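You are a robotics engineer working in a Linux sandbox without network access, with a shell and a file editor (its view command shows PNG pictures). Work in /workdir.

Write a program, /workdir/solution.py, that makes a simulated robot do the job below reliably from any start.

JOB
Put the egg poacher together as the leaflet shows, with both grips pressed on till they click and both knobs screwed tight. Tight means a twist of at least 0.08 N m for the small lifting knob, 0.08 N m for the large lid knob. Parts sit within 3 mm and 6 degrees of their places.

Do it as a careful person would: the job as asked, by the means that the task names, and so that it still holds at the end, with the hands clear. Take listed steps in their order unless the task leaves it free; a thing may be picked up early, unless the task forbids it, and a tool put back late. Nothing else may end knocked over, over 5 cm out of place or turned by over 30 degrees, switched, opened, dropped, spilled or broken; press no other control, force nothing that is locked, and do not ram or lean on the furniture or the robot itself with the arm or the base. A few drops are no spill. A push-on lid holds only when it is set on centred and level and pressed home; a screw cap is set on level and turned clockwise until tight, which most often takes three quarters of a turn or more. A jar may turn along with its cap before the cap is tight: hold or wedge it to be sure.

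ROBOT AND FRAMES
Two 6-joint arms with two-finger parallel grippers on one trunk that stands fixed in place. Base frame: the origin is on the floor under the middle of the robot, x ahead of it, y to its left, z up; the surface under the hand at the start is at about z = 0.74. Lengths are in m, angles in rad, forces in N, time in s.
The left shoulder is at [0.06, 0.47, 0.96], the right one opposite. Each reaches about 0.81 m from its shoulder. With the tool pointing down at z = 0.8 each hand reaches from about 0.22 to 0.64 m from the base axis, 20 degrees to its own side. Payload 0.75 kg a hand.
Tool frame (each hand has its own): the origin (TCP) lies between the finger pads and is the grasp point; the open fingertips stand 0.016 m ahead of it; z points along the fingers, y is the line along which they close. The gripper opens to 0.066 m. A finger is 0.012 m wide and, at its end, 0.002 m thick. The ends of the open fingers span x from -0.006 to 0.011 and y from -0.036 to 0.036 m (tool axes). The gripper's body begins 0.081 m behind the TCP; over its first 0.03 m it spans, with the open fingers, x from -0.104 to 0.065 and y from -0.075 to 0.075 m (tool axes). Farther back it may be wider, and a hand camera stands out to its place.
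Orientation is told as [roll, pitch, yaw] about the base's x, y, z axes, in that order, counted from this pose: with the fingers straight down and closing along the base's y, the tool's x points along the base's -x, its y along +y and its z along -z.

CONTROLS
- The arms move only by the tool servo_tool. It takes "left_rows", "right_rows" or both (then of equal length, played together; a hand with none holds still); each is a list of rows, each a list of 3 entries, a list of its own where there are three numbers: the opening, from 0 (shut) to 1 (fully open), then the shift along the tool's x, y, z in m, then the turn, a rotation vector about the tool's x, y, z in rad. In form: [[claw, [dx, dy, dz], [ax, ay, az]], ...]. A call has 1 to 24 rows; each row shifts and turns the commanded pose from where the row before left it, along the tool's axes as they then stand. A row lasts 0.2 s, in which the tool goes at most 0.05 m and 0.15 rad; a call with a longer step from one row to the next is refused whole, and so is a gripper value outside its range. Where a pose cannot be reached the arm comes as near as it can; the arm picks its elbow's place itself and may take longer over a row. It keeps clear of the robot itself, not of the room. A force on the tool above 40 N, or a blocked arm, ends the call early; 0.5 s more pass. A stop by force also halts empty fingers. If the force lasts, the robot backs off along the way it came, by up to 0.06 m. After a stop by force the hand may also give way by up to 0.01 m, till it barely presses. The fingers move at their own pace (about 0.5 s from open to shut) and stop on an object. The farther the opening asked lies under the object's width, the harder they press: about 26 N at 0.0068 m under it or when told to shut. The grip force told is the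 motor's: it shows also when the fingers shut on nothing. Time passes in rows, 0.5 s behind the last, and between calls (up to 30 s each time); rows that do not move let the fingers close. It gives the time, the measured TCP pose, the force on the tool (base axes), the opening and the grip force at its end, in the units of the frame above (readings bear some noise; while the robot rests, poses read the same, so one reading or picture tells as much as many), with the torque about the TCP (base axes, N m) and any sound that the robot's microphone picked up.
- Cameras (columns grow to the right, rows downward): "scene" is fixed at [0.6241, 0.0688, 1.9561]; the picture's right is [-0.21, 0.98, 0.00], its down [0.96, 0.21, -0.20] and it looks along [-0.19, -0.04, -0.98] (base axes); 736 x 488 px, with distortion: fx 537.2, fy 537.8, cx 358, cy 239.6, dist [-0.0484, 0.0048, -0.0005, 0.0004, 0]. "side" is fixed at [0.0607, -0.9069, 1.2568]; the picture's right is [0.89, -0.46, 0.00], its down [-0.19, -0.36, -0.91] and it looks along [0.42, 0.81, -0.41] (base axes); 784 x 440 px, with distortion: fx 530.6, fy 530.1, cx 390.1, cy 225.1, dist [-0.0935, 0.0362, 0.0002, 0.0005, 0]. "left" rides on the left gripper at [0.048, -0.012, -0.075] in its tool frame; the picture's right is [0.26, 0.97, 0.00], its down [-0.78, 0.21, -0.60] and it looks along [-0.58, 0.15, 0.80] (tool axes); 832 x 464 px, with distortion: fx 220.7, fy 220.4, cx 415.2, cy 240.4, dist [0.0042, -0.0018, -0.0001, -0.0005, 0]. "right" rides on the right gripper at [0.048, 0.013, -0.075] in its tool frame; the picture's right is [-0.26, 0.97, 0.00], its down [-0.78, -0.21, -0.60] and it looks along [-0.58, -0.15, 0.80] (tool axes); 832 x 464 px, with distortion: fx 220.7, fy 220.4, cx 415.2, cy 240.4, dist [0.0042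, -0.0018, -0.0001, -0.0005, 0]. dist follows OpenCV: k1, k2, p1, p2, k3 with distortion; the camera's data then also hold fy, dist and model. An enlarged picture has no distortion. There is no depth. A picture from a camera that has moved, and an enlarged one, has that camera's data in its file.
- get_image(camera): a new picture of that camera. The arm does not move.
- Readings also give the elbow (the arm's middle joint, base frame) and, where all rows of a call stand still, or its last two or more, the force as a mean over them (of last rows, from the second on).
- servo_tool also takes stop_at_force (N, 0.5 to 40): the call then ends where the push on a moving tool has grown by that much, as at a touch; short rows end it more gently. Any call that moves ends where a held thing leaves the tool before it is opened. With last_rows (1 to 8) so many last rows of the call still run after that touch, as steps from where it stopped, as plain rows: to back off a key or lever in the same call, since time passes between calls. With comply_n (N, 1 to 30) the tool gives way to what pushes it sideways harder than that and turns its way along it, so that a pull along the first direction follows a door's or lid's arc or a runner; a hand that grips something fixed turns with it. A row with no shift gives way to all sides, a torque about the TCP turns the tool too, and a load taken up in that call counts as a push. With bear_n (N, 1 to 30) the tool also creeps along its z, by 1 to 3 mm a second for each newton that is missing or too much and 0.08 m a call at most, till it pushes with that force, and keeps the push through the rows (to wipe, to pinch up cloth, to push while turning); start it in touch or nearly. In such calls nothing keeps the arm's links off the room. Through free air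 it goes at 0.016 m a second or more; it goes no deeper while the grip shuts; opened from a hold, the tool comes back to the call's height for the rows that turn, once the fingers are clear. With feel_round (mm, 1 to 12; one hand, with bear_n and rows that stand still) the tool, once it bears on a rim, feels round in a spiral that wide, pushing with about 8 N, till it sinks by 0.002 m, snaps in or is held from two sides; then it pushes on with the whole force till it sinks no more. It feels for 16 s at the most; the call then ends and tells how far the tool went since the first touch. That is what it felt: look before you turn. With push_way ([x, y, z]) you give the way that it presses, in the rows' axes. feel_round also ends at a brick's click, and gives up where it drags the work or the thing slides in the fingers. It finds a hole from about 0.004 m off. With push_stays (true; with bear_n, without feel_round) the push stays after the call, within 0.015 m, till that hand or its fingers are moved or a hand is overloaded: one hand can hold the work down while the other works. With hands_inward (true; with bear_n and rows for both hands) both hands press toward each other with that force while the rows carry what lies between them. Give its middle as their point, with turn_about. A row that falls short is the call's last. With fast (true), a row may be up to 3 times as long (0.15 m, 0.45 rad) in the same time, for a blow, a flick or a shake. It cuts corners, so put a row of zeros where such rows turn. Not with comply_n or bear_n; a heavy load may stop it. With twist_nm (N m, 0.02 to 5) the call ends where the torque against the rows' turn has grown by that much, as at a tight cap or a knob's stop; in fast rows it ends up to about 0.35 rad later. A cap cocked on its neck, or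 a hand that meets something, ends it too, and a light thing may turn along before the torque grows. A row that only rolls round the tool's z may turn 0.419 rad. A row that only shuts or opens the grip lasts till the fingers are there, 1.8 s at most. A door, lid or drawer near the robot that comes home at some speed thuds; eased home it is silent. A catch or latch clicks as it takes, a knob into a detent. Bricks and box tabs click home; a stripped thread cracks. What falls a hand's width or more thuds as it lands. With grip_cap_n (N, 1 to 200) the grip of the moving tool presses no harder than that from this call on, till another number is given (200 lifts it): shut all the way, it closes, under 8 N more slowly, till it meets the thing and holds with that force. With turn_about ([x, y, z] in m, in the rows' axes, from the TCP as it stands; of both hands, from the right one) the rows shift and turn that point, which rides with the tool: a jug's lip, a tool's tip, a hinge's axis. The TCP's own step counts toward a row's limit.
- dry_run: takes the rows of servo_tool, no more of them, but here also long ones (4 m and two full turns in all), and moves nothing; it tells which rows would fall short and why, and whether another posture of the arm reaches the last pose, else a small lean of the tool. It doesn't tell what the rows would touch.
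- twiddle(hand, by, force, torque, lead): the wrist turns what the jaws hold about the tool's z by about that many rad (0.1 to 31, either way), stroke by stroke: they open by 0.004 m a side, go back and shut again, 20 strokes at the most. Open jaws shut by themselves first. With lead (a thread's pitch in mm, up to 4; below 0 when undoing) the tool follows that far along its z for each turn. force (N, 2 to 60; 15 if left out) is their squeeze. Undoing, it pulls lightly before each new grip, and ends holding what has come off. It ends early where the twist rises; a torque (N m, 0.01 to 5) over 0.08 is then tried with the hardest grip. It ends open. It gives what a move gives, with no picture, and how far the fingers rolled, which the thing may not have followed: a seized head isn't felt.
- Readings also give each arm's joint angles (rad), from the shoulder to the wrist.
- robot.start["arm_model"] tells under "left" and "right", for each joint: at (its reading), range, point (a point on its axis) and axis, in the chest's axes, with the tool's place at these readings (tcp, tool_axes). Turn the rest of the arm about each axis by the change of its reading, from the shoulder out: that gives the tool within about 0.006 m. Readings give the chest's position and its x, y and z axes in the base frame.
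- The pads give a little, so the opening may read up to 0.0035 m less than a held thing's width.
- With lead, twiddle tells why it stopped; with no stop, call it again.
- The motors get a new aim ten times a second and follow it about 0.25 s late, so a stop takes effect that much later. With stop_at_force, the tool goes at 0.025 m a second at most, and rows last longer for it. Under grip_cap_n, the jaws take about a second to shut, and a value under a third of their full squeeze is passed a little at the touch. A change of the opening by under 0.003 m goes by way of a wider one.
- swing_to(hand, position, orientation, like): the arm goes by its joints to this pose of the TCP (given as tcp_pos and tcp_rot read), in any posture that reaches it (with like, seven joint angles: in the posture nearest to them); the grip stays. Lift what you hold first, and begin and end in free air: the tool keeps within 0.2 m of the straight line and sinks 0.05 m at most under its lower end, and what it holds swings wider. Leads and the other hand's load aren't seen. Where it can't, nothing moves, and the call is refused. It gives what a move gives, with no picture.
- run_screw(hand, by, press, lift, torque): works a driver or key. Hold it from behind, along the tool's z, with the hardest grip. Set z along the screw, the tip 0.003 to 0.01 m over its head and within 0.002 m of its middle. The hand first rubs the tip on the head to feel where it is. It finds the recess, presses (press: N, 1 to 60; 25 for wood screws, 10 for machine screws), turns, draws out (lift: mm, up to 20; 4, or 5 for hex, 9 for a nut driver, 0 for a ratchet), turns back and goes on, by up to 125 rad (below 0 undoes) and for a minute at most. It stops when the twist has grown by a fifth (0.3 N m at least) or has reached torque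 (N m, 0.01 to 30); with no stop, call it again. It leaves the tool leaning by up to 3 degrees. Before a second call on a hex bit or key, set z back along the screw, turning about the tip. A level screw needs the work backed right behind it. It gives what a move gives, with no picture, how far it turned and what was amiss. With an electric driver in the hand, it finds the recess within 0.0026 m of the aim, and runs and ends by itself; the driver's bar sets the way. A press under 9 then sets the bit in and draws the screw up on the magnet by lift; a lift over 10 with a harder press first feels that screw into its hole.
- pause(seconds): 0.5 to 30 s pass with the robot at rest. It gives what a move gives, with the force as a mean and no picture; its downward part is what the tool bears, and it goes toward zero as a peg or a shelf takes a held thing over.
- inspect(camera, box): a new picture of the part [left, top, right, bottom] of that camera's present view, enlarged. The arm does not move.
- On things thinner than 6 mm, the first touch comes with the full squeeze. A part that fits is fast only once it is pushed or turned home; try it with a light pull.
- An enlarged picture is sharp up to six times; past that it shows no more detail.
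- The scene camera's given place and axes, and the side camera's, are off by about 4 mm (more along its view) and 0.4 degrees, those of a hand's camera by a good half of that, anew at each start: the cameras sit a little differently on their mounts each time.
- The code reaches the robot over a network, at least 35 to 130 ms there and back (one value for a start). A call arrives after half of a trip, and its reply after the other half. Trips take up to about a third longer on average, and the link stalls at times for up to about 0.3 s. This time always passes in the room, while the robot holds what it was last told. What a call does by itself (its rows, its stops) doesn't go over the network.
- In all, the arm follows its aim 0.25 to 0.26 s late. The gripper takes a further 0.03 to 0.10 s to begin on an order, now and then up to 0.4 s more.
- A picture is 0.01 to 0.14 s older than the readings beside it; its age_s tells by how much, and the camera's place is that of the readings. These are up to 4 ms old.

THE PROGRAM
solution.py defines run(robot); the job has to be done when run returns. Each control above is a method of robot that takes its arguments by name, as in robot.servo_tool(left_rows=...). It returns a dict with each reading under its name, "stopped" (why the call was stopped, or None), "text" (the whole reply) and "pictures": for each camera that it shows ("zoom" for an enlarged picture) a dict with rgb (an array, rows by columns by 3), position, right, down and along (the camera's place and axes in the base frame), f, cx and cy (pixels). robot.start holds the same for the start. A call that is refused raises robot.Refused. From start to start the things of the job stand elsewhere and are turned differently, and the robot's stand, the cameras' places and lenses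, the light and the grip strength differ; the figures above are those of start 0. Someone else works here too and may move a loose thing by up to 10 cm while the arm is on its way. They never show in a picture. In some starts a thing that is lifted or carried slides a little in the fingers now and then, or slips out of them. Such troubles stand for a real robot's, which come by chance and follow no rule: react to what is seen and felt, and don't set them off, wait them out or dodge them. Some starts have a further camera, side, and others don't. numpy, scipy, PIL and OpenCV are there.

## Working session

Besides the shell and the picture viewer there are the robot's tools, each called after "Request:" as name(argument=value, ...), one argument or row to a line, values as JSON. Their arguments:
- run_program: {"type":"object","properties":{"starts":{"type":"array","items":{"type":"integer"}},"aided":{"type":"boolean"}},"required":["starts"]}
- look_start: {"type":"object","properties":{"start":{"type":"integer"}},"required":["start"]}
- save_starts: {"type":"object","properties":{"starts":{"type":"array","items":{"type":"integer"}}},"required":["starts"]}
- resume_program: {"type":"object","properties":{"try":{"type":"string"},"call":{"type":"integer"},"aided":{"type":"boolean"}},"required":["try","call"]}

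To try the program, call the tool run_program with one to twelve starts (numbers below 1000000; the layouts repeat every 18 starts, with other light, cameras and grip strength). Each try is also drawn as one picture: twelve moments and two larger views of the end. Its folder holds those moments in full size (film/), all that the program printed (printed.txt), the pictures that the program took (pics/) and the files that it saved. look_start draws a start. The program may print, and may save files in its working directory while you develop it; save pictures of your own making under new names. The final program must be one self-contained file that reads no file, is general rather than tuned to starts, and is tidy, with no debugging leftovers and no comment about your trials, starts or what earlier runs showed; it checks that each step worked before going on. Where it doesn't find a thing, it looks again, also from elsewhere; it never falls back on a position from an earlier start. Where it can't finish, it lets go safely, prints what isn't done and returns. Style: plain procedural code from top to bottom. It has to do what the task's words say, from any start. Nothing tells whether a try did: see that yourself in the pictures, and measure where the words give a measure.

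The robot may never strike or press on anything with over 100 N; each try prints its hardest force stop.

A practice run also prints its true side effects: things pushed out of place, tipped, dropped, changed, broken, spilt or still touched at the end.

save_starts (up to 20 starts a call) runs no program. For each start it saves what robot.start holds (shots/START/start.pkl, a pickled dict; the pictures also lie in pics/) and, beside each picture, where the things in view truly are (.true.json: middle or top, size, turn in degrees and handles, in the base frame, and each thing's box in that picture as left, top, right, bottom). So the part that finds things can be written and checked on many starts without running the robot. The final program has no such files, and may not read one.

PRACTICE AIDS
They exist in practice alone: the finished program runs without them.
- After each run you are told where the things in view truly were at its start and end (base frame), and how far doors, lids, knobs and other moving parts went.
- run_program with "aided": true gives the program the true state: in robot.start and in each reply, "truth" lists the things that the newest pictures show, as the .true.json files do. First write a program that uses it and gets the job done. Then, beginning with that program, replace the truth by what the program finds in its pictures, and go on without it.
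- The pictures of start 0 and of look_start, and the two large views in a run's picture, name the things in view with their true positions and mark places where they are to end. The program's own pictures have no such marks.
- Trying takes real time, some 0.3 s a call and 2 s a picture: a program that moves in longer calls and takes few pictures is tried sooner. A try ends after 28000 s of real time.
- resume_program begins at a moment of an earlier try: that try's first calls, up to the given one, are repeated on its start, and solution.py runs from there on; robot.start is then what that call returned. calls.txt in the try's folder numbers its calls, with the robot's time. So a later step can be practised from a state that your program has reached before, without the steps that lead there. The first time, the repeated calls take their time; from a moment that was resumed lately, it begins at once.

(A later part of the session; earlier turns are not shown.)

```bash
cd /workdir && cat src/a_base.py src/b_shapes.py src/c_arm.py src/d_filter.py
```

```text
"""Puts the egg poacher together: grips, cup plate, lifting knob, six cups, lid, lid knob.

The parts are found by fitting their outlines to pictures. One Kalman filter holds the poses of the parts and
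cameras and the errors of both arms, so that every picture from a hand also tells where that hand truly is.
"""
import collections
import functools
import itertools

import cv2
import numpy as np
from scipy.linalg import block_diag, eigh
from scipy.spatial.transform import Rotation

cv2.setNumThreads(1)

MM = 0.001
DEG = np.pi / 180
UP = np.array([0.0, 0.0, 1.0])
HANDS = ("left", "right")
SIDE = {"left": 1, "right": -1}
OTHER = {"left": "right", "right": "left"}
TABLE_Z = 0.740
BOARD_Z = 0.752
TIPPED = 45 * DEG


class Mishap(Exception):
    """Something is not as the step expects it."""


# ---------------------------------------------------------------- poses

def turn(vector):
    return cv2.Rodrigues(np.asarray(vector, float))[0]


def turn_z(angle):
    return turn([0, 0, angle])


def turn_vector(matrix):
    return Rotation.from_matrix(matrix).as_rotvec()


def frame(place=(0, 0, 0), axes=np.eye(3)):
    pose = np.eye(4)
    pose[:3, :3], pose[:3, 3] = axes, place
    return pose


def inverse(pose):
    return frame(-pose[:3, :3].T @ pose[:3, 3], pose[:3, :3].T)


def carry(pose, points):
    return np.asarray(points) @ pose[:3, :3].T + pose[:3, 3]


def nudged(pose, change):
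    """The pose shifted by change[:3] and turned about its own origin by change[3:]."""
    return frame(pose[:3, 3] + change[:3], turn(change[3:]) @ pose[:3, :3])


def shifted(pose, shift):
    return frame(pose[:3, 3] + shift, pose[:3, :3])


def gap(pose, goal):
    """The change that nudges pose to goal."""
    return np.r_[goal[:3, 3] - pose[:3, 3], turn_vector(goal[:3, :3] @ pose[:3, :3].T)]


def lever(offset):
    """Maps a small change at one point of a body to the same change at a point that lies offset away."""
    matrix = np.eye(6)
    matrix[:3, 3:] = [[0, offset[2], -offset[1]], [-offset[2], 0, offset[0]], [offset[1], -offset[0], 0]]
    return matrix


def length(vectors):
    return np.linalg.norm(vectors, axis=-1)


def unit(vectors):
    return vectors / np.maximum(length(vectors), 1e-12)[..., None]


def wrapped(angle, period=2 * np.pi):
    return (angle + period / 2) % period - period / 2


def heading(pose):
    return np.arctan2(pose[1, 0] - pose[0, 1], pose[0, 0] + pose[1, 1])


def tilt(pose):
    return np.arccos(np.clip(pose[2, 2], -1, 1))


def level(pose):
    return frame(pose[:3, 3], turn_z(heading(pose)))


def grid(xs, ys, z=0.0):
    return np.array([(x, y, z) for x in xs for y in ys])


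# ---------------------------------------------------------------- shapes (given in mm)

def lathe(profile, sharp=(), at=(0, 0), holes=()):
    """A turned surface. The profile (radius, height) runs up the outside; sharp lists corners that show as lines."""
    points = np.array(profile, float) * MM
    steps = np.diff(points, axis=0)
    return {"points": points, "normals": unit(np.c_[steps[:, 1], -steps[:, 0]]), "sharp": sharp,
            "at": np.array([*at, 0.0]) * MM, "holes": holes}


BLOCK_SIGNS = np.array(list(itertools.product((-1, 1), repeat=3)))
BLOCK_FACES = [np.flatnonzero(BLOCK_SIGNS[:, axis] == sign) for axis in range(3) for sign in (-1, 1)]
BLOCK_EDGES = [(*np.intersect1d(BLOCK_FACES[a], BLOCK_FACES[b]), a, b)
               for a, b in itertools.combinations(range(6), 2) if a // 2 != b // 2]


def block(corners, rounding=0.0, tracked=True):
    """A solid with six faces, swollen by the rounding; its corners come in the order of BLOCK_SIGNS."""
    corners = np.array(corners, float) * MM
    middles = np.array([corners[face].mean(0) for face in BLOCK_FACES])
    normals = unit(np.array([np.cross(corners[f[3]] - corners[f[0]], corners[f[2]] - corners[f[1]])
                             for f in BLOCK_FACES]))
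    normals *= np.sign(np.sum(normals * (middles - corners.mean(0)), 1))[:, None]
    return {"corners": corners, "normals": normals, "offsets": np.sum(normals * middles, 1),
            "rounding": rounding * MM, "tracked": tracked}


def box(middle, size, rounding=0.0, tracked=True):
    return block(np.array(middle) + BLOCK_SIGNS * (np.array(size) / 2 - rounding), rounding, tracked)


def shape(lathes=(), blocks=(), tint=None):
    points = [part["at"] + [r, 0, z] for part in lathes for r, z in part["points"]]
    points += [corner for part in blocks for corner in part["corners"]]
    middle = UP * (np.max(points, 0) + np.min(points, 0)) / 2
    return {"lathes": lathes, "blocks": blocks, "tint": tint, "middle": middle,
            "radius": length(np.array(points) - middle).max() + 3 * MM}


FINGER_BLADE = [(-18.3, 4.6, -31.4), (-1.55, 0, 15.5), (-18.3, 19.8, -31.4), (-1.55, 1.9, 15.5),
                (18.4, 4.6, -31.4), (8.35, 0, 15.5), (18.4, 19.8, -31.4), (8.35, 1.9, 15.5)]


def fingers(width):
    """The shape of a hand's fingers in its tool frame."""
    half, blocks = width / MM / 2, [box((0, 0, -80), (40, 160, 20), tracked=False)]
    for side in (-1, 1):
        blocks += [block((np.array(FINGER_BLADE) + [0, half, 0]) * [1, side, 1]),
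                   box((15, side * (half + 15), -44), (20, 21, 20), tracked=False),
                   box((-3, side * (half + 16), -52), (46, 22, 38), tracked=False)]
    return shape(blocks=blocks)


@functools.lru_cache
def hand_solids(width):
    """The blocks that make up a whole hand, stacked; the tracked ones are the fingers' blades."""
    body = [((52, 0, -80), (20, 44, 22)), ((-55, 0, -112), (100, 48, 56)), ((0, 0, -155), (70, 110, 150))]
    blocks = fingers(width)["blocks"] + [box(middle, size, tracked=False) for middle, size in body]
    return {key: np.array([part[key] for part in blocks]) for key in blocks[0]}


HOLE_RADIUS = 30.4
HOLE_ANGLES = np.radians(range(30, 360, 60))
HOLES = [(76 * np.cos(angle), 76 * np.sin(angle)) for angle in HOLE_ANGLES]
SHAPES = {
    "board": shape(blocks=[box((0, 0, 6), (350, 900, 12), 2.5)], tint="light"),
    "pan": shape([lathe([(0, 0), (106.5, 0), (112.6, 6), (112.6, 43), (119.8, 45), (119.8, 62), (124, 63.7), (124, 64),
                         (119, 64), (117, 61), (117, 47), (110, 47), (110, 8), (106, 4), (0, 4)],
                        sharp=(7, 8, 10, 11, 13))],
                 [part for side in (-1, 1) for part in (box((side * 139.3, 0, 50.2), (46, 53.9, 3.4), 0.6),
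                                                        box((side * 150, 0, 57), (5.4, 39.8, 13), 0.8))]),
    "plate": shape([lathe([(0, 0), (115.3, 0), (115.3, 2.9), (9.8, 2.9), (9.8, 14.2), (8.8, 15.2), (2.9, 15.2),
                           (2.9, 24), (2, 25), (0, 25)], sharp=(2,), holes=HOLES)]
                   + [lathe([(HOLE_RADIUS + 0.1, 2.9), (HOLE_RADIUS, 2.9), (HOLE_RADIUS, 0), (HOLE_RADIUS + 0.1, 0)],
                            sharp=(1,), at=at) for at in HOLES]),
    "lid": shape([lathe([(113, 0), (116, 0), (116, 8), (123.9, 9.2), (123.9, 9.6), (115.7, 11.6), (115.7, 21.1),
                         (112.7, 21.3), (113, 0), (116, 0)], sharp=(4, 6, 7)),
                  lathe([(0, 48.2), (10.8, 48.2), (10.8, 59.8), (9.8, 60.8), (2.9, 60.8), (2.9, 68.8), (2, 69.8),
                         (0, 69.8)])]),
    "cup": shape([lathe([(0, 0), (16.7, 0), (23.3, 6), (28, 17), (29, 27.3), (34.9, 27.3), (34.9, 29.1), (27.4, 29.1),
                         (25.5, 17), (21, 7), (16, 2), (0, 2)], sharp=(6, 7))],
                 [box((31, 0, 37.9), (3.7, 15.8, 20), 1)], "yellow"),
    "grip": shape(blocks=[box((0, 0, 11), (26, 70, 22), 4.2)], tint="red"),
    "small knob": shape([lathe([(0, 0), (9, 0), (9, 4.6), (13, 10.2), (13, 23), (10, 26), (0, 26)], sharp=(5,))],
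                        tint="red"),
    "large knob": shape([lathe([(0, 0), (10.5, 0), (10.5, 5), (20, 10.4), (20, 24.8), (17, 28), (0, 28)], sharp=(5,))],
                        tint="grey"),
}


def spread(start, end, spacing):
    count = int(np.clip(length(end - start) / spacing, 1, 40))
    return start + (np.arange(count)[:, None] + 0.5) / count * (end - start)


def lathe_lines(part, eye, spacing):
    """Yields points, directions and outward normals of the lines that show from the eye, and which are outline."""
    points, normals, eye = part["points"], part["normals"], eye - part["at"]
    for index in range(1, len(points) - 1):
        (radius, height), before, after = points[index], normals[index - 1], normals[index]
        if before[0] * after[1] - before[1] * after[0] <= 0 and index not in part["sharp"]:
            continue
        angles = np.linspace(0, 2 * np.pi, int(np.clip(2 * np.pi * radius / spacing, 6, 240)), endpoint=False)
        out = np.c_[np.cos(angles), np.sin(angles), 0 * angles]
        faces = [n[0] * (out @ eye - radius) + n[1] * (eye[2] - height) > 0 for n in (before, after)]
        outline = faces[0] != faces[1]
        shown = faces[0] | faces[1] if index in part["sharp"] else outline
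        out, mean = out[shown], unit(before + after)
        yield (part["at"] + radius * out + height * UP, out[:, [1, 0, 2]] * [-1, 1, 0], mean[0] * out + mean[1] * UP,
               outline[shown])
    for start, end, normal in zip(points, points[1:], normals):
        if normal[0] < 0.1 or length(end - start) < 3 * MM:
            continue
        cosine = (start[0] + normal[1] * (start[1] - eye[2]) / normal[0]) / max(length(eye[:2]), 1e-9)
        for sign in (-1, 1) if abs(cosine) < 0.95 else ():
            angle = np.arctan2(eye[1], eye[0]) + sign * np.arccos(cosine)
            out = np.array([np.cos(angle), np.sin(angle), 0])
            low, high = start[0] * out + start[1] * UP, end[0] * out + end[1] * UP
            yield part["at"] + spread(low, high, spacing), unit(high - low), normal[0] * out + normal[1] * UP, True


def block_lines(part, eye, spacing, alone):
    faces = part["normals"] @ eye > part["offsets"] + part["rounding"]
    for first, second, a, b in BLOCK_EDGES if part["tracked"] else ():
        if faces[a] != faces[b]:
            start, end = part["corners"][first], part["corners"][second]
            out = unit(np.cross(end - start, start - eye))
            out *= np.sign(out @ (part["normals"][a] + part["normals"][b]))
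            yield spread(start, end, spacing) + part["rounding"] * out, unit(end - start), out, alone


def shape_lines(form, eye, spacing):
    pieces = [piece for part in form["lathes"] for piece in lathe_lines(part, eye, spacing)]
    pieces += [piece for part in form["blocks"] for piece in block_lines(part, eye, spacing / 2, not form["lathes"])]
    points, ways, outs = (np.concatenate([np.broadcast_to(p[k], p[0].shape) for p in pieces]) for k in range(3))
    return points, ways, outs, np.concatenate([np.broadcast_to(p[3], len(p[0])) for p in pieces])


def lathe_hides(part, eye, rays):
    eye = eye - part["at"]
    (r0, z0), (r1, z1) = part["points"][:-1].T, part["points"][1:].T
    flat = z0 == z1
    slope = (r1 - r0) / np.where(flat, 1, z1 - z0)
    base, rise = r0 + slope * (eye[2] - z0), slope * rays[:, 2:]
    a = np.sum(rays[:, :2] ** 2, 1)[:, None] - rise ** 2
    b = (rays[:, :2] @ eye[:2])[:, None] - base * rise
    with np.errstate(invalid="ignore", divide="ignore"):
        root = np.sqrt(b * b - a * (eye[:2] @ eye[:2] - base ** 2))
        part_way = np.stack([(-b - root) / a, (-b + root) / a])
        heights = eye[2] + part_way * rays[:, 2:]
        walls = (part_way > 0) & (part_way < 1) & ((heights - z0) * (heights - z1) < 0)
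        part_way = (z0[flat] - eye[2]) / rays[:, 2:]
        spots = eye[:2] + part_way[..., None] * rays[:, None, :2]
        floors = (part_way > 0) & (part_way < 1) & ((length(spots) - r0[flat]) * (length(spots) - r1[flat]) < 0)
        for hole in part["holes"]:
            floors &= length(spots - np.array(hole) * MM) > HOLE_RADIUS * MM
    return walls.any((0, 2)) | floors.any(1)


def block_hides(part, eye, rays, margin):
    room = part["offsets"] + 0.6 * part["rounding"] + margin - part["normals"] @ eye
    pace = rays @ part["normals"].T
    part_way = room / np.where(pace == 0, 1e-12, pace)
    return np.where(pace < 0, part_way, 0).max(1).clip(0) < np.where(pace >= 0, part_way, 1).min(1).clip(max=1)


def shape_hides(form, eye, points, margin=0.0):
    """Which points the shape hides from the eye; all in the shape's frame."""
    rays = points - eye
    nearest = np.clip(rays @ (form["middle"] - eye) / np.sum(rays ** 2, 1), 0, 1)
    hidden = length(eye + nearest[:, None] * rays - form["middle"]) < form["radius"]
    if hidden.any():
        rays = rays[hidden]
        hidden[hidden] = np.any([lathe_hides(part, eye, rays) for part in form["lathes"]]
                                + [block_hides(part, eye, rays, margin) for part in form["blocks"]], axis=0)
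    return hidden


# ---------------------------------------------------------------- the arms' geometry

FULL_OPENING = 0.066
TOOL_DOWN = np.diag([-1.0, 1.0, -1.0])
SHOULDER = {hand: np.array([0.06, 0.47 * SIDE[hand], 0.96]) for hand in HANDS}
UPPER_ARM = np.array([0.0596, 0.0, 0.3])
FOREARM = 0.3
WRIST_TO_TCP = 0.1997
JOINT_AXES = np.eye(3)[[2, 1, 1, 2, 1, 2]]
JOINT_LINKS = np.array([0 * UP, UPPER_ARM, FOREARM * UP, 0 * UP, 0 * UP, WRIST_TO_TCP * UP])
JOINT_LOW = np.array([-3.054, -1.815, 0.035, -3.054, -1.833, -3.054])
JOINT_HIGH = np.array([3.054, 1.222, 3.107, 3.054, 2.199, 3.054])


def read_pose(reading, hand):
    axes = Rotation.from_euler("xyz", reading[hand + "_tcp_rot"]).as_matrix() @ TOOL_DOWN
    return frame(reading[hand + "_tcp_pos"], axes)


def read_joints(reading, hand):
    return solve_arm(hand, read_pose(reading, hand))


def arm_chain(hand, joints):
    """A point on each joint's axis, the axes, and the tool's pose."""
    place, axes, points, ways = SHOULDER[hand], np.eye(3), [], []
    for angle, axis, link in zip(joints, JOINT_AXES, JOINT_LINKS):
        points.append(place)
        ways.append(axes @ axis)
        axes = axes @ turn(angle * axis)
        place = place + axes @ link
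    return np.array(points), np.array(ways), frame(place, axes)


def arm_jacobian(hand, joints):
    points, ways, tool = arm_chain(hand, joints)
    return np.c_[np.cross(ways, tool[:3, 3] - points), ways].T


def wrist_offset(hand, pose):
    return pose[:3, 3] - WRIST_TO_TCP * pose[:3, 2] - SHOULDER[hand]


def solve_arm(hand, pose):
    """The joint angles for a tool pose, with the elbow up; the arm is stretched toward what it cannot reach."""
    wrist, upper = wrist_offset(hand, pose), length(UPPER_ARM)
    bend = np.arccos(np.clip((wrist @ wrist - upper ** 2 - FOREARM ** 2) / (2 * upper * FOREARM), -1, 1))
    slant = np.arctan2(length(wrist[:2]), wrist[2]) - np.arctan2(FOREARM * np.sin(bend), upper + FOREARM * np.cos(bend))
    waist, crank = np.arctan2(wrist[1], wrist[0]), np.arctan2(UPPER_ARM[0], UPPER_ARM[2])
    rest = (turn_z(waist) @ turn([0, slant + bend, 0])).T @ pose[:3, :3]
    return np.array([waist, slant - crank, bend + crank, np.arctan2(rest[1, 2], rest[0, 2]),
                     np.arccos(np.clip(rest[2, 2], -1, 1)), np.arctan2(rest[2, 1], -rest[2, 0])])


# ---------------------------------------------------------------- what is believed about the world

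CUPS = [f"cup {n}" for n in range(1, 7)]
GRIPS = ["grip 1", "grip 2"]
KNOBS = ["small knob", "large knob"]
LARGE = ["pan", "plate", "lid"]
FASTENED = GRIPS + KNOBS
THINGS = ["board"] + LARGE + GRIPS + CUPS + KNOBS
KIND = {name: name.rstrip(" 123456") for name in THINGS}

# An arm's errors, six numbers each: its joints' offsets, their sag, and a rest at the tool that changes as it moves.
OFFSET_SPREAD = np.array([1.0, 1.5, 2.0, 2.5, 2.5, 3.0]) * DEG
SAG_SPREAD = np.array([0.01, 0.25, 0.25, 0.2, 0.2, 0.1]) * DEG
REST_SPREAD = np.repeat([0.4 * MM, 0.12 * DEG], 3)

SIZES = {name: 6 for name in THINGS + ["scene", "left camera", "right camera", "left base", "right base"]}
SIZES.update(left=18, right=18)
SLOT = {name: slice(end - size, end) for (name, size), end in zip(SIZES.items(), np.cumsum(list(SIZES.values())))}
COUNT = sum(SIZES.values())

# How far a thing may stray unseen: standing loose, when it is gripped or let go, and sliding in the fingers.
LOOSE = np.array([2 * MM, 2 * MM, 0.2 * MM, 0.1 * DEG, 0.1 * DEG, 2 * DEG])
HANDLED = np.repeat([1.2 * MM, 2.5 * DEG], 3)
SLIDING = np.array([3 * MM, 0.3 * MM, 3 * MM, 1 * DEG, 6 * DEG, 1 * DEG])

belief = {}


def start_belief(start):
    belief.update(value={}, holder=dict.fromkeys(THINGS), cov=np.zeros((COUNT, COUNT)), lost={}, missed=set(),
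                  felt={}, reading=start, joints={hand: read_joints(start, hand) for hand in HANDS})
    believe("scene", camera_pose(start["pictures"]["scene"]), [5 * MM, 5 * MM, 10 * MM] + [0.5 * DEG] * 3)
    for hand in HANDS:
        mount = inverse(read_pose(start, hand)) @ camera_pose(start["pictures"][hand])
        believe(hand + " camera", mount, [2.5 * MM] * 3 + [0.25 * DEG] * 3, hand)
        believe(hand + " base", frame(SHOULDER[hand]), [4 * MM] * 3 + [0.25 * DEG] * 3)
        believe(hand, np.zeros(18), np.r_[OFFSET_SPREAD, SAG_SPREAD, REST_SPREAD])
        # The joints' errors turn the tool by degrees but shift it by millimetres only.
        filter_update(locate(hand)[1][:3], np.zeros(3), np.full(3, 7 * MM))


def believe(name, value, spread, holder=None):
    """Starts afresh on one entry. The pose of a thing with a holder counts in that hand's or part's frame."""
    belief["value"][name], belief["holder"][name] = value, holder
    belief["cov"][SLOT[name]] = 0
    belief["cov"][:, SLOT[name]] = 0
    doubt(name, spread)


def doubt(name, spread):
    belief["cov"][SLOT[name], SLOT[name]] += np.diag(np.square(spread))


def doubt_turn(name, spread):
    """Allows for a part having turned about its own axis."""
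    belief["cov"][SLOT[name], SLOT[name]][3:, 3:] += np.outer(*2 * [spread * belief["value"][name][:3, 2]])


def snapshot():
    return {key: belief[key].copy() for key in ("value", "holder", "cov")}


def recall(saved):
    belief.update({key: entry.copy() for key, entry in saved.items()})


def known(names=THINGS):
    return [name for name in names if name in belief["value"]]


def forget(name):
    belief["lost"][name] = pose_of(name)
    belief["holder"][name] = None
    del belief["value"][name]


def riders(name):
    """All that a hand or a part carries, directly or not."""
    return [rider for other in known() if belief["holder"][other] == name for rider in (other, *riders(other))]


def take_reading(reading):
    """Takes new joint readings; the farther an arm has gone, the less is known of the rest of its error."""
    belief["reading"] = reading
    for hand in HANDS:
        joints = read_joints(reading, hand)
        keep = 0.93 * np.exp(-length(joints - belief["joints"][hand]))
        rest = slice(SLOT[hand].stop - 6, SLOT[hand].stop)
        belief["joints"][hand] = joints
        belief["value"][hand] = belief["value"][hand] * np.repeat([1, 1, keep], 6)
        belief["cov"][rest] *= keep
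        belief["cov"][:, rest] *= keep
        belief["cov"][rest, rest] += np.diag(REST_SPREAD ** 2) * (1 - keep ** 2)


def joint_loads(hand, joints):
    """How hard the arm's weight turns each joint, as a share of the most that it can."""
    points, ways, tool = arm_chain(hand, joints)
    masses = [(1, 0.8, (points[1] + 2 * points[2]) / 3), (2, 0.75, (points[2] + points[3]) / 2),
              (5, 0.6, carry(tool, [-0.015, 0, -0.1]))]
    torques = [sum(mass * np.cross(at - point, -UP) @ way for last, mass, at in masses if last >= joint)
               for joint, (point, way) in enumerate(zip(points, ways))]
    return np.array(torques) / [1, 0.85, 0.35, 0.06, 0.06, 0.009]


def joint_errors(hand, joints):
    errors = belief["value"][hand]
    return errors[:6] + errors[6:12] * joint_loads(hand, joints)


def base_error(hand):
    return belief["value"][hand + " base"] @ frame(-SHOULDER[hand])


def locate_tool(hand):
    joints = belief["joints"][hand]
    bent = joints + joint_errors(hand, joints)
    pose = nudged(base_error(hand) @ arm_chain(hand, bent)[2], belief["value"][hand][12:])
    slope, jacobian = np.zeros((6, COUNT)), arm_jacobian(hand, bent)
    slope[:, SLOT[hand]] = np.c_[jacobian, jacobian * joint_loads(hand, joints), np.eye(6)]
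    slope[:, SLOT[hand + " base"]] = lever(pose[:3, 3] - SHOULDER[hand])
    return pose, slope


def joints_for(hand, pose):
    """What the joints read when the tool truly is at this pose."""
    bent = solve_arm(hand, inverse(base_error(hand)) @ nudged(pose, -belief["value"][hand][12:]))
    return bent - joint_errors(hand, bent)


def locate(name):
    """The pose of a hand, camera or thing in the world, and how it changes with the filter's numbers."""
    if name in HANDS:
        return locate_tool(name)
    pose, slope, axes = belief["value"][name], np.zeros((6, COUNT)), np.eye(3)
    if belief["holder"][name]:
        holder, slope = locate(belief["holder"][name])
        pose, axes = holder @ pose, holder[:3, :3]
        slope = lever(pose[:3, 3] - holder[:3, 3]) @ slope
    slope[:, SLOT[name]] = np.kron(np.eye(2), axes)
    return pose, slope


def pose_of(name):
    return locate(name)[0]


def place_of(name):
    return pose_of(name)[:3, 3]


def middle_of(name, pose=None):
    return carry(pose_of(name) if pose is None else pose, SHAPES[KIND[name]]["middle"])


def hand_over(name, holder, spread):
    """From now on the part rides with this hand or part, or with none."""
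    pose, slope = locate(name)
    if holder:
        base, base_slope = locate(holder)
        slope = np.kron(np.eye(2), base[:3, :3].T) @ (slope - lever(pose[:3, 3] - base[:3, 3]) @ base_slope)
        pose = inverse(base) @ pose
    mapping = np.eye(COUNT)
    mapping[SLOT[name]] = slope
    belief["cov"] = mapping @ belief["cov"] @ mapping.T
    belief["value"][name], belief["holder"][name] = pose, holder
    doubt(name, spread)


def changed(values, change):
    return {name: value + change[SLOT[name]] if name in HANDS else nudged(value, change[SLOT[name]])
            for name, value in values.items()}


def filter_gain(slope, weight):
    """The gain for measurements of slope @ state whose inverse covariance is weight."""
    spread = belief["cov"] @ slope.T
    return np.linalg.solve((np.eye(len(slope)) + weight @ slope @ spread).T, spread.T).T


def filter_narrow(gain, slope, weight):
    cov = belief["cov"] - gain @ weight @ slope @ belief["cov"]
    belief["cov"] = (cov + cov.T) / 2


def filter_update(slope, misses, spread):
    weight = np.diag(1 / np.square(spread))
    gain = filter_gain(slope, weight)
    belief["value"] = changed(belief["value"], gain @ weight @ misses)
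    filter_narrow(gain, slope, weight)
```

```bash
cd /workdir && cat src/i_hands.py src/f_motion.py; cat t18.py
```

```text
# ---------------------------------------------------------------- taking parts and putting them down

# How each kind of part is lowered onto its seat, and any part onto the board: the heights (mm) at which it is lined
# up, the one at which it strikes if it is off, the one that it has to reach, and the pushes (N) that take it there.
DESCENTS = {"grip": ((19, 15.5), 13, 0, (5, 9, 13, 17)), "cup": ((30, 15, 7), 7, 1, (2,)),
            "plate": ((27, 20), 15, 0, (3,)), "lid": ((22, 16, 11), 7, 0, (3,)), "board": ((18, 10), 10, 0, (0,)),
            "small knob": ((16, 12), 9.5, 5.5, (4,)), "large knob": ((16, 12), 9.5, 5.5, (4,))}

# Where a part is tried, one spot after the other, around the place where its seat is believed to be.
PECKS = [0.45 * MM * np.sqrt(max(count - 1, 0)) * turn_z(2.4 * count)[:, 0] for count in range(18)]


def nearby(point):
    return [name for name in known(THINGS[1:]) if length((place_of(name) - point)[:2]) < 0.28]


def glance(hand, *names, closely=False):
    """Fits all that is near to pictures from the hand, and from above if a large part is named; returns the views."""
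    views, near = [], nearby(place_of(hand))
    for name in [name for name in names if name in LARGE][:1]:
        views.append(observe(close_up("scene", name, pose_of(name)), near))
    views.append(observe(look(hand), near + [hand]))
    if closely:
        views.append(observe(look_closely(hand, carry(pose_of(hand), FINGERTIP) - 0.012 * UP, 0.045), near + [hand]))
    return views


def expect(views, *names):
    for name in known(names):
        if fit_of(name, *views, unseen=1) < MISFIT:
            raise Mishap(f"the {name} is not where it should be")


def notice_moves(views):
    """Calls for a new survey, once for each loose part, if the views ought to show it and do not."""
    for name in known(THINGS):
        shown = any(name in view and view[name]["share"] > 0.3 for view in views)
        absent = shown and fit_of(name, *views, unseen=1) < 0.3
        if absent and not belief["holder"][name] and name not in belief["missed"]:
            belief["missed"].add(name)
            raise Mishap(f"the {name} is not where it was")


def examine(hand, name, may_turn=True):
    """Looks well at a part that is to be taken."""
    doubt(name, LOOSE)
    views = glance(hand, name)
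    notice_moves(views)
    if name not in LARGE and fit_of(name, *views) > 0.3:
        shot = close_up(hand, name, pose_of(name))
        doubt(name, LOOSE)
        if may_turn:
            try_turned(shot, name)
        views = [observe(shot, [name])]
    if fit_of(name, *views) < (0.75 if name in CUPS and name not in belief["lost"] else POOR_FIT):
        forget(name)
        raise Mishap(f"the {name} is not where it was")


def held_by(hand):
    return [name for name in known() if belief["holder"][name] == hand]


def holds(hand, name):
    return -3.6 * MM < grip_width(hand) - width_of(name) < 2 * MM and grip_width(hand) > 1.5 * MM


def take(hand, name, hold):
    """Picks the part up in this hold and lifts it a little."""
    planned = pose_of(name)
    park(OTHER[hand])
    travel(hand, backed(planned @ hold, 0.06), opening=opening_at(name, planned @ hold))
    for height in (0.024, 0.02):
        examine(hand, name, may_turn=name not in GRIPS)
        change = gap(planned, pose_of(name))
        if length(change[:3]) > 0.015 or length(change[3:]) > 15 * DEG:
            raise Mishap(f"the {name} lies otherwise than planned")
        settle(hand, backed(pose_of(name) @ hold, height), 5 * MM)
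    settle(hand, pose_of(name) @ hold, 1.3 * MM)
    drive[hand]["load width"] = width_of(name)
    hand_over(name, hand, HANDLED)
    play(hand, [], opening=0)
    belief["felt"][name] = 0 if holds(hand, name) else grip_width(hand)
    for shift in way_out(name) if holds(hand, name) else []:
        dbg("  lift", np.round(shift / MM))
        go(hand, shifted(pose_of(hand), shift), 0.01)
    if not holds(hand, name):
        raise Mishap(f"the fingers missed the {name}")
    check_load(hand, name)


def check_load(hand, name, base=None, closely=False):
    """Sees how the part sits in the fingers now, and where its base is."""
    doubt(name, SLIDING)
    expect(glance(hand, name, base, closely=closely), name, base)


def opening_at(name, pose):
    """An opening that frees the part and keeps the fingers off its neighbours."""
    around = obstacles(name)
    roomy = [spare for spare in (16 * MM, 11 * MM) if clearance(pose, width_of(name) + spare, around)[0] > 1.9 * MM]
    return width_of(name) + max(roomy, default=7 * MM)


def withdraw(hand):
    go(hand, within_reach(hand, backed(pose_of(hand), 0.045)), 0.012)


def jostled(base):
    """Allows for the base, and what it stands on, having been pushed a little."""
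    while base:
        doubt(base, LOOSE)
        base = belief["holder"][base]


def convey(hand, name, goal):
    """Carries a part to the goal, no higher than it takes to clear what stands on the way."""
    heights, corners = relief(standing(name), 6), hand_solids(width_of(name))["corners"]
    points = np.concatenate([sheet_points(solid[face], 0.02) for solid in corners for face in BLOCK_FACES]
                            + [carry(belief["value"][name], skin(KIND[name])[::5])])
    path = [pose_of(hand)] + [eased(hand, pose) for pose in straight_path(hand, pose_of(hand), goal, 0.02)]
    levels = [pose[2, 3] + max(0, 0.018 + np.max(heights[cells(swept)] - swept[:, 2]))
              for pose in path for swept in [carry(pose, points)]]
    levels = np.minimum(np.maximum.accumulate(levels), np.maximum.accumulate(levels[::-1])[::-1])
    stops = [within_reach(hand, shifted(pose, (levels[max(index - 1, 0):index + 2].max() - pose[2, 3]) * UP))
             for index, pose in enumerate(path)]
    follow(hand, [joints_for(hand, pose) for a, b in zip([path[0], *stops], [*stops, goal])
                  for pose in straight_path(hand, a, b, 0.025)])


def lower(hand, name, base, seat):
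    """Brings a held part onto a seat on its base, or with no base to a pose in the world.

    Where it strikes instead of going in, it is lifted, looked at and tried again a little to the side.
    Tells whether it got there.
    """
    heights, mouth, depth, pushes = DESCENTS[KIND[name] if base else "board"]

    def place(height, shift=0):
        return shifted((level(pose_of(base)) if base else frame()) @ seat, height * MM * UP + shift)

    def tool(height, shift=0):
        return place(height, shift) @ inverse(belief["value"][name])

    def height_now():
        return (place_of(name)[2] - place(0)[2, 3]) / MM

    convey(hand, name, tool(heights[0] + 15))
    check_load(hand, name, base)
    drive["heard"], jams = "", 0
    for shift in PECKS:
        go(hand, tool(heights[0]), 0.008)
        check_load(hand, name, base, closely=name in FASTENED)
        for height in heights[1:]:
            settle(hand, tool(height, shift), 1.2 * MM if base else 3 * MM, place(height, shift)[:3, 3])
        rep("lined", hand, name, place(0))
        for height in (mouth - 3, mouth - 4.5, mouth - 6.5):
            if height_now() > mouth - 1.8 and push_felt(hand) < 7:
                go(hand, tool(height, shift), 0.002, place(height, shift)[:3, 3], push=0)
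                rep("enter", hand, name, place(0))
        jostled(base)
        if height_now() > mouth - 1.8 and base:
            continue
        for push in pushes:
            if "snap" not in drive["heard"] and push_felt(hand) < 18:
                go(hand, tool(depth, shift), 0.003, place(depth, shift)[:3, 3], push=push)
                rep("push%d" % push, hand, name, place(0))
        if "snap" in drive["heard"] or not base:
            return True
        check_load(hand, name, base, closely=name in FASTENED)
        rep("seated", hand, name, place(0))
        if name not in GRIPS and height_now() < depth + 2.2:
            return True
        jams += 1
        if jams == 5:
            break
    go(hand, tool(heights[0]), 0.008)
    return False


def deliver(hand, name, hold, base, seat):
    """Takes a part to a seat and lets go. If it does not go in, it is put aside to be gripped afresh."""
    if name not in held_by(hand):
        take(hand, name, hold)
    dbg("inhand", gap(inverse(hold), belief["value"][name]) / UN, grip_width(hand))
    if not lower(hand, name, base, seat):
        put_on_board(name)
        raise Mishap(f"the {name} does not go in")
    jostled(base)
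    opening = opening_at(name, pose_of(hand))
    hand_over(name, base, HANDLED)
    if "snap" in drive["heard"] and name in GRIPS:
        believe(name, seat, np.repeat([0.15 * MM, 0.2 * DEG], 3), base)
    if not base:
        forget(name)
    play(hand, [], opening=opening)
    withdraw(hand)


def push_free(name):
    """Pushes a small part that no hand can grip out into the open."""
    cost, hand, pose, shift = plan_push(name)
    dbg("PUSH", name, hand, "cost %.1f" % cost, place_of(name) / MM, shift / MM)
    if cost > USABLE or name in LARGE or belief["holder"][name]:
        raise Mishap(f"no hand can move the {name}")
    hold = inverse(frame(place_of(name))) @ pose
    park(OTHER[hand])
    travel(hand, backed(pose, 0.07), opening=0.03)
    examine(hand, name, may_turn=False)
    pose = frame(place_of(name)) @ hold
    go(hand, backed(pose, 0.04), opening=0)
    settle(hand, pose, 2 * MM)
    go(hand, shifted(pose, shift), 0.005)
    forget(name)
    go(hand, shifted(pose, 0.85 * shift), 0.005)
    withdraw(hand)
    play(hand, [], opening=0.03)


def put_on_board(name, seats=()):
    cost, hand, hold, goal = plan_rest(name, seats)
    dbg("REST", name, hand, "cost %.1f" % cost, goal[:3, 3] / MM, round(tilt(pose_of(name)) / DEG), round(tilt(goal) / DEG))
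    if cost > USABLE:
        push_free(name)
    else:
        deliver(hand, name, hold, None, goal)
    survey(name)


def recover():
    """Frees the hands that hold nothing and finds all parts anew."""
    for hand in HANDS:
        for name in held_by(hand):
            if not holds(hand, name):
                forget(name)
        if not held_by(hand) and drive[hand]["opening"] == 0:
            play(hand, [], opening=grip_width(hand) + 0.01)
        if not held_by(hand) and place_of(hand)[2] < TRAVEL_Z:
            withdraw(hand)
    survey()


# ---------------------------------------------------------------- moving

STIFFNESS = np.array([43.0, 265.0, 227.0, 40.0, 37.0, 10.4])
FOLDED_REACH, FULL_REACH = 0.22, 0.59
LEAST_BEND = 0.25
ROW_SHIFT, ROW_TURN, ROW_JOINT = 0.049, 0.148, 0.3
TRAVEL_Z = 0.925
CAMERA_MOUNT = np.array([47.7, -12.6, -75]) * MM
ROOM_WIDTH = 0.6
STAND_FRONT, STAND_Z = 0.183, 0.835
LEAFLET_FOOT, LEAFLET_WIDTH = 0.19, 0.6

drive = {}


def start_drive(robot):
    """Keeps for each hand its aim and opening, which way its joints last turned and how they hang off their aim."""
    drive.update(robot=robot, heard="", lenses={camera: make_shot(camera, robot.start["pictures"][camera])
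                                                for camera in ("scene", *HANDS)})
    for hand in HANDS:
        tool, camera = read_pose(robot.start, hand), camera_pose(robot.start["pictures"][hand])
        mount = frame(CAMERA_MOUNT * [1, SIDE[hand], 1], tool[:3, :3].T @ camera[:3, :3])
        drive[hand] = {"aim": tool, "opening": FULL_OPENING, "way": np.zeros(6), "hang": np.zeros(6),
                       "touching": False, "mount": mount, "bias": gap(tool @ mount, camera)[:3]}


def tool_pose(place, yaw=0.0, lean=(0.0, 0.0)):
    return frame(place, turn([*lean, 0]) @ turn_z(yaw) @ TOOL_DOWN)


def tool_numbers(hand, pose):
    """Place, yaw and lean of a tool pose; the yaw is counted so that the wrist never passes its stop."""
    axis = np.cross(UP, -pose[:3, 2])
    lean = unit(axis) * np.arctan2(length(axis), -pose[2, 2])
    joints = solve_arm(hand, pose)
    near = joints[0] - joints[5] - joints[3] * np.cos(joints[4])
    return np.r_[pose[:3, 3], near + wrapped(heading(turn(-lean) @ pose[:3, :3] @ TOOL_DOWN) - near), lean[:2]]


def straight_path(hand, start, end, step):
    a, b = tool_numbers(hand, start), tool_numbers(hand, end)
    count = int(max(length((b - a)[:3]) / step, length((b - a)[3:]) / 0.13)) + 1
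    return [tool_pose(c[:3], c[3], c[4:]) for c in np.linspace(a, b, count + 1)[1:]]


def within_reach(hand, pose):
    wrist = wrist_offset(hand, pose)
    excess = length(wrist[:2]) - np.sqrt(FULL_REACH ** 2 - wrist[2] ** 2)
    return shifted(pose, -max(excess, 0) * unit(wrist * [1, 1, 0]))


def play(hand, aims, opening=None, **options):
    """Sets the opening, if one is given, and then sends the hand's aim through these poses."""
    state, still = drive[hand], [[0.0] * 3, [0.0] * 3]
    rows = [] if opening is None else [still]
    state["opening"] = state["opening"] if opening is None else min(opening, FULL_OPENING)
    for aim in aims:
        change = gap(state["aim"], aim)
        count = int(max(length(change[:3]) / ROW_SHIFT, length(change[3:]) / ROW_TURN)) + 1
        for _ in range(count):
            rows.append((change.reshape(2, 3) / count @ state["aim"][:3, :3]).tolist())
            state["aim"] = nudged(state["aim"], change / count)
    rows = [[float(state["opening"] / FULL_OPENING), *row] for row in rows + [still]]
    for first in range(0, len(rows), 24):
        reply = drive["robot"].servo_tool(**options, **{hand + "_rows": rows[first:first + 24]})
        take_reading(reply)
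        drive["heard"] += "".join(line for line in reply["text"].splitlines() if "heard" in line)
        if reply["stopped"] or "out of reach" in reply["text"]:
            state.update(aim=read_pose(reply, hand), way=np.zeros(6), touching=True)
            if "torque grew" not in (reply["stopped"] or ""):
                raise Mishap(reply["stopped"] or f"the {hand} hand fell short of its aim")
            break
    return reply


def joint_lags(hand, joints):
    """How far each joint trails its aim under the arm's weight, and how much farther by friction while it turns."""
    load = abs(joint_loads(hand, joints)[1])
    return np.radians([0, -1.7, 0.9, 0, -0.5, 0]) * load, np.radians([0.2, 0.1 + 0.72 * load, 0.28, 0.06, 0.04, 0.1])


def follow(hand, track, push=None, **options):
    """Leads the joints along a track, aiming past it by what weight, friction and a downward push (N) take up."""
    state, joints, aims = drive[hand], belief["joints"][hand], []
    if not state["touching"]:
        sag, friction = joint_lags(hand, joints)
        state["hang"] = wrapped(solve_arm(hand, state["aim"]) - joints) - sag - friction * state["way"]
    track = [step for a, b in zip([joints] + track, track)
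             for step in np.linspace(a, b, int(np.abs(b - a).max() / ROW_JOINT) + 2)[1:]]
    for before, after in zip([joints] + track, track):
        state["way"] = np.clip(state["way"] + (after - before) / (0.04 * DEG), -1, 1)
        sag, friction = joint_lags(hand, after)
        give = arm_jacobian(hand, after)[2] * (push or 0) / STIFFNESS
        aims.append(arm_chain(hand, after + state["hang"] + sag + friction * state["way"] - give)[2])
    state["touching"] = push is not None
    return play(hand, aims, **options)


def joint_change(hand, goal, point):
    """How to turn the joints to reach the goal, best at this point of the world.

    The three big joints stick, so the wrist does the work wherever they would have to turn back only a little.
    """
    joints = belief["joints"][hand]
    change = joints_for(hand, goal) - joints
    stuck = (change * drive[hand]["way"] <= 0) & (np.abs(change) < [0.2 * DEG, 0.12 * DEG, 0.8 * DEG, 0, 0, 0])
    slope = np.diag([1, 1, 0.7, 0.04, 0.04, 0.04]) @ lever(point - goal[:3, 3]) @ arm_jacobian(hand, joints + change)
    change[~stuck] += np.linalg.lstsq(np.r_[slope[:, ~stuck], 0.02 * np.eye(6)[:, ~stuck]],
                                      np.r_[slope[:, stuck] @ change[stuck], np.zeros(6)], rcond=None)[0]
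    return change * ~stuck


def go(hand, goal, step=0.03, point=None, **options):
    joints = belief["joints"][hand]
    end = joints + joint_change(hand, goal, goal[:3, 3] if point is None else point)
    path = straight_path(hand, arm_chain(hand, joints)[2], arm_chain(hand, end)[2], step)
    return follow(hand, [solve_arm(hand, pose) for pose in path], **options)


def settle(hand, goal, tolerance, point=None):
    """Goes to the goal and corrects until the point, which rides with the hand, is within the tolerance."""
    point = goal[:3, 3] if point is None else point
    for _ in range(6):
        miss, change = carry(pose_of(hand) @ inverse(goal), point) - point, gap(pose_of(hand), goal)
        if length(miss * [1, 1, 0.7]) < tolerance and length(change[3:]) < 1.5 * DEG or push_felt(hand) > 12:
            break
        go(hand, goal if length(miss) > 4 * MM else nudged(pose_of(hand), 0.7 * change), 0.012, point)


def eased(hand, pose):
    """A pose on the way, changed so that the wrist is never straight and neither hand nor elbow meets a wall."""
    wrist = wrist_offset(hand, pose) * [1, 1, 0]
    pose = shifted(pose, max(FOLDED_REACH - length(wrist), 0) * unit(wrist))
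    waist, _, _, roll, bend, _ = solve_arm(hand, pose)
    lack = max(LEAST_BEND - bend * (np.cos(roll) + 0.6 * abs(np.sin(roll))), 0)
    pose = nudged(pose, np.r_[0, 0, 0, 0.8 * lack * turn_z(waist)[:, 1]])
    if "board" not in known():
        return pose
    sides = carry(pose, hand_solids(FULL_OPENING)["corners"])[..., 1] - place_of("board")[1]
    return shifted(pose, [0, min(ROOM_WIDTH - sides.max(), 0) + max(-ROOM_WIDTH - sides.min(), 0), 0])


def travel(hand, goal, height=TRAVEL_Z, **options):
    """Rises till the tool is at this height, crosses over and comes down to the goal."""
    start, goal = pose_of(hand), within_reach(hand, goal)
    first, second = (within_reach(hand, shifted(pose, max(height - pose[2, 3], 0) * UP)) for pose in (start, goal))
    rise, cross, sink = (straight_path(hand, a, b, 0.035) if length(gap(a, b)) > 0.1 * MM else []
                         for a, b in ((start, first), (first, second), (second, goal)))
    path = rise + [eased(hand, pose) for pose in cross] + sink
    return follow(hand, [joints_for(hand, pose) for pose in path], **options)


def park(hand, place=(0.2, 0.26, 1.0)):
    place = np.array(place) * [1, SIDE[hand], 1]
    x, y, _ = place - SHOULDER[hand]
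    if length(place_of(hand) - place) > 0.03:
        travel(hand, tool_pose(place, np.arctan2(y, x)), 0.96)


def grip_width(hand):
    return belief["reading"][hand + "_grip_width"]


def push_felt(hand):
    return belief["reading"][hand + "_force"][2]


def take_shot(camera, picture):
    """An arm may creep on after its last reading; the place of its camera then tells where its joints stand."""
    if camera in HANDS:
        tool = shifted(camera_pose(picture), -drive[camera]["bias"]) @ inverse(drive[camera]["mount"])
        if length(gap(tool, read_pose(belief["reading"], camera))[:3]) > 1.1 * MM:
            belief["joints"][camera] = solve_arm(camera, tool)
    return make_shot(camera, picture)


def look(camera):
    return take_shot(camera, drive["robot"].get_image(camera=camera)["pictures"][camera])


def look_closely(camera, point, radius):
    """An enlarged picture of what is within the radius around a point."""
    lens = drive["lenses"][camera]
    middle = carry(inverse(pose_of(lens["camera"])), point)
    size = np.clip(2 * radius * lens["focal"][1] / max(middle[2], MM) / lens["size"][1], 1 / 6, 0.9) * lens["size"]
    corner = np.clip(project(lens, middle) - size / 2, 0, lens["size"] - size)
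    reply = drive["robot"].inspect(camera=camera, box=[int(edge) for edge in (*corner, *(corner + size))])
    return take_shot(camera, reply["pictures"]["zoom"])


def close_up(camera, name, pose):
    return look_closely(camera, middle_of(name, pose), SHAPES[KIND[name]]["radius"] + 0.015)


from dev import *
for f in sorted(glob.glob('runs/%s_*/ck_check_all.pkl'%sys.argv[1])):
    belief.update(pickle.load(open(f,'rb'))['belief'])
    P=inverse(pose_of('pan')); H=np.array(HOLES)
    d=[length(H-carry(P,place_of(c))[:2]/MM).min() for c in CUPS]
    print(f[5:-17],'plate %.1f skew %.1f lid %.1f'%(seat_miss('plate')[0]/MM,plate_skew()/DEG,seat_miss('lid')[0]/MM),'cup/plate %.1f'%max(seat_miss(c)[0]/MM for c in CUPS),'cup/pan %.1f'%max(d),'turn %.1f'%max(seat_miss(c)[3]/DEG for c in CUPS))
```

```bash
cd /workdir && ls runs | tail -30 && ls runs/031_start420995 && python3 t18.py '03[123]'
```

```text
031_start5786
031_start693247
031_start704845
031_start730175
031_start730742
031_start836619
032_start173670
032_start197585
032_start313014
032_start357296
032_start400399
032_start491238
032_start713255
032_start730742
032_start78627
032_start79678
032_start801531
032_start966046
033_start1
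033_start11
033_start12
033_start13
033_start15
033_start17
033_start2
033_start3
033_start5
033_start6
033_start8
033_start9
calls.txt
ck_check_all.pkl
ck_fit_coverplate.pkl
ck_fit_cups.pkl
ck_fit_gripgrip1.pkl
ck_fit_gripgrip2.pkl
ck_fit_knoblargeknob.pkl
ck_fit_knobsmallknob.pkl
ck_fit_lid.pkl
ck_get_bearings.pkl
dbg.txt
film
film.png
ov
pics
printed.txt
rec.pkl
solution.py
031_start151263 plate 0.5 skew -0.4 lid 1.0 cup/plate 2.4 cup/pan 2.5 turn 0.7
031_start157792 plate 1.1 skew -0.2 lid 1.7 cup/plate 2.5 cup/pan 1.8 turn 1.3
031_start165508 plate 1.1 skew 0.1 lid 1.3 cup/plate 1.9 cup/pan 2.6 turn 1.0
031_start393266 plate 0.8 skew -0.2 lid 1.2 cup/plate 1.0 cup/pan 1.6 turn 0.8
031_start420995 plate 0.7 skew -0.4 lid 1.5 cup/plate 2.0 cup/pan 2.6 turn 8.3
031_start526542 plate 0.7 skew -0.5 lid 1.1 cup/plate 1.0 cup/pan 2.2 turn 1.9
031_start5786 plate 0.6 skew -0.4 lid 1.2 cup/plate 2.2 cup/pan 3.1 turn 1.0
031_start693247 plate 0.7 skew -0.3 lid 1.3 cup/plate 1.5 cup/pan 2.0 turn 0.8
031_start704845 plate 0.8 skew -0.5 lid 0.9 cup/plate 2.2 cup/pan 3.2 turn 1.0
031_start730175 plate 1.1 skew -0.0 lid 1.9 cup/plate 2.0 cup/pan 2.7 turn 1.9
031_start836619 plate 1.0 skew -1.0 lid 1.2 cup/plate 2.0 cup/pan 2.5 turn 1.6
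032_start173670 plate 0.1 skew -0.1 lid 1.1 cup/plate 1.4 cup/pan 1.7 turn 0.7
032_start197585 plate 0.5 skew -0.4 lid 1.8 cup/plate 1.9 cup/pan 2.9 turn 1.0
032_start313014 plate 1.1 skew -0.2 lid 1.2 cup/plate 2.2 cup/pan 3.1 turn 2.2
032_start357296 plate 1.4 skew -0.0 lid 1.8 cup/plate 1.9 cup/pan 2.2 turn 2.7
032_start400399 plate 0.5 skew -0.3 lid 1.2 cup/plate 2.1 cup/pan 2.2 turn 2.4
032_start491238 plate 1.0 skew 1.0 lid 1.4 cup/plate 1.5 cup/pan 3.4 turn 1.8
032_start713255 plate 1.1 skew -0.0 lid 1.4 cup/plate 1.6 cup/pan 2.2 turn 0.7
032_start730742 plate 0.5 skew -0.1 lid 1.3 cup/plate 1.2 cup/pan 1.5 turn 0.9
032_start78627 plate 1.3 skew -0.1 lid 1.7 cup/plate 1.7 cup/pan 3.1 turn 0.7
032_start79678 plate 1.4 skew -0.6 lid 1.5 cup/plate 2.1 cup/pan 3.4 turn 1.7
032_start801531 plate 0.4 skew -1.3 lid 1.0 cup/plate 1.3 cup/pan 2.3 turn 2.4
032_start966046 plate 1.1 skew 0.3 lid 1.2 cup/plate 1.3 cup/pan 2.2 turn 0.4
033_start1 plate 0.4 skew -0.3 lid 0.9 cup/plate 2.3 cup/pan 2.3 turn 1.5
033_start11 plate 1.5 skew -0.1 lid 0.6 cup/plate 1.8 cup/pan 2.3 turn 1.3
033_start12 plate 1.1 skew -0.2 lid 0.9 cup/plate 1.5 cup/pan 2.8 turn 0.5
033_start13 plate 1.4 skew -1.0 lid 2.0 cup/plate 2.0 cup/pan 2.8 turn 1.4
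033_start15 plate 1.7 skew 0.0 lid 1.2 cup/plate 2.6 cup/pan 1.6 turn 2.1
033_start17 plate 0.1 skew -0.4 lid 1.3 cup/plate 2.1 cup/pan 2.1 turn 0.6
033_start2 plate 1.1 skew -0.1 lid 1.6 cup/plate 1.6 cup/pan 2.4 turn 1.6
033_start3 plate 1.5 skew -0.6 lid 2.3 cup/plate 1.4 cup/pan 2.8 turn 1.7
033_start5 plate 1.2 skew -0.4 lid 1.3 cup/plate 1.5 cup/pan 2.4 turn 2.6
033_start6 plate 1.3 skew -0.8 lid 1.9 cup/plate 1.0 cup/pan 3.0 turn 0.7
033_start8 plate 0.1 skew -0.3 lid 1.0 cup/plate 1.3 cup/pan 1.5 turn 2.3
033_start9 plate 1.0 skew -0.5 lid 1.4 cup/plate 1.7 cup/pan 2.7 turn 0.7
```

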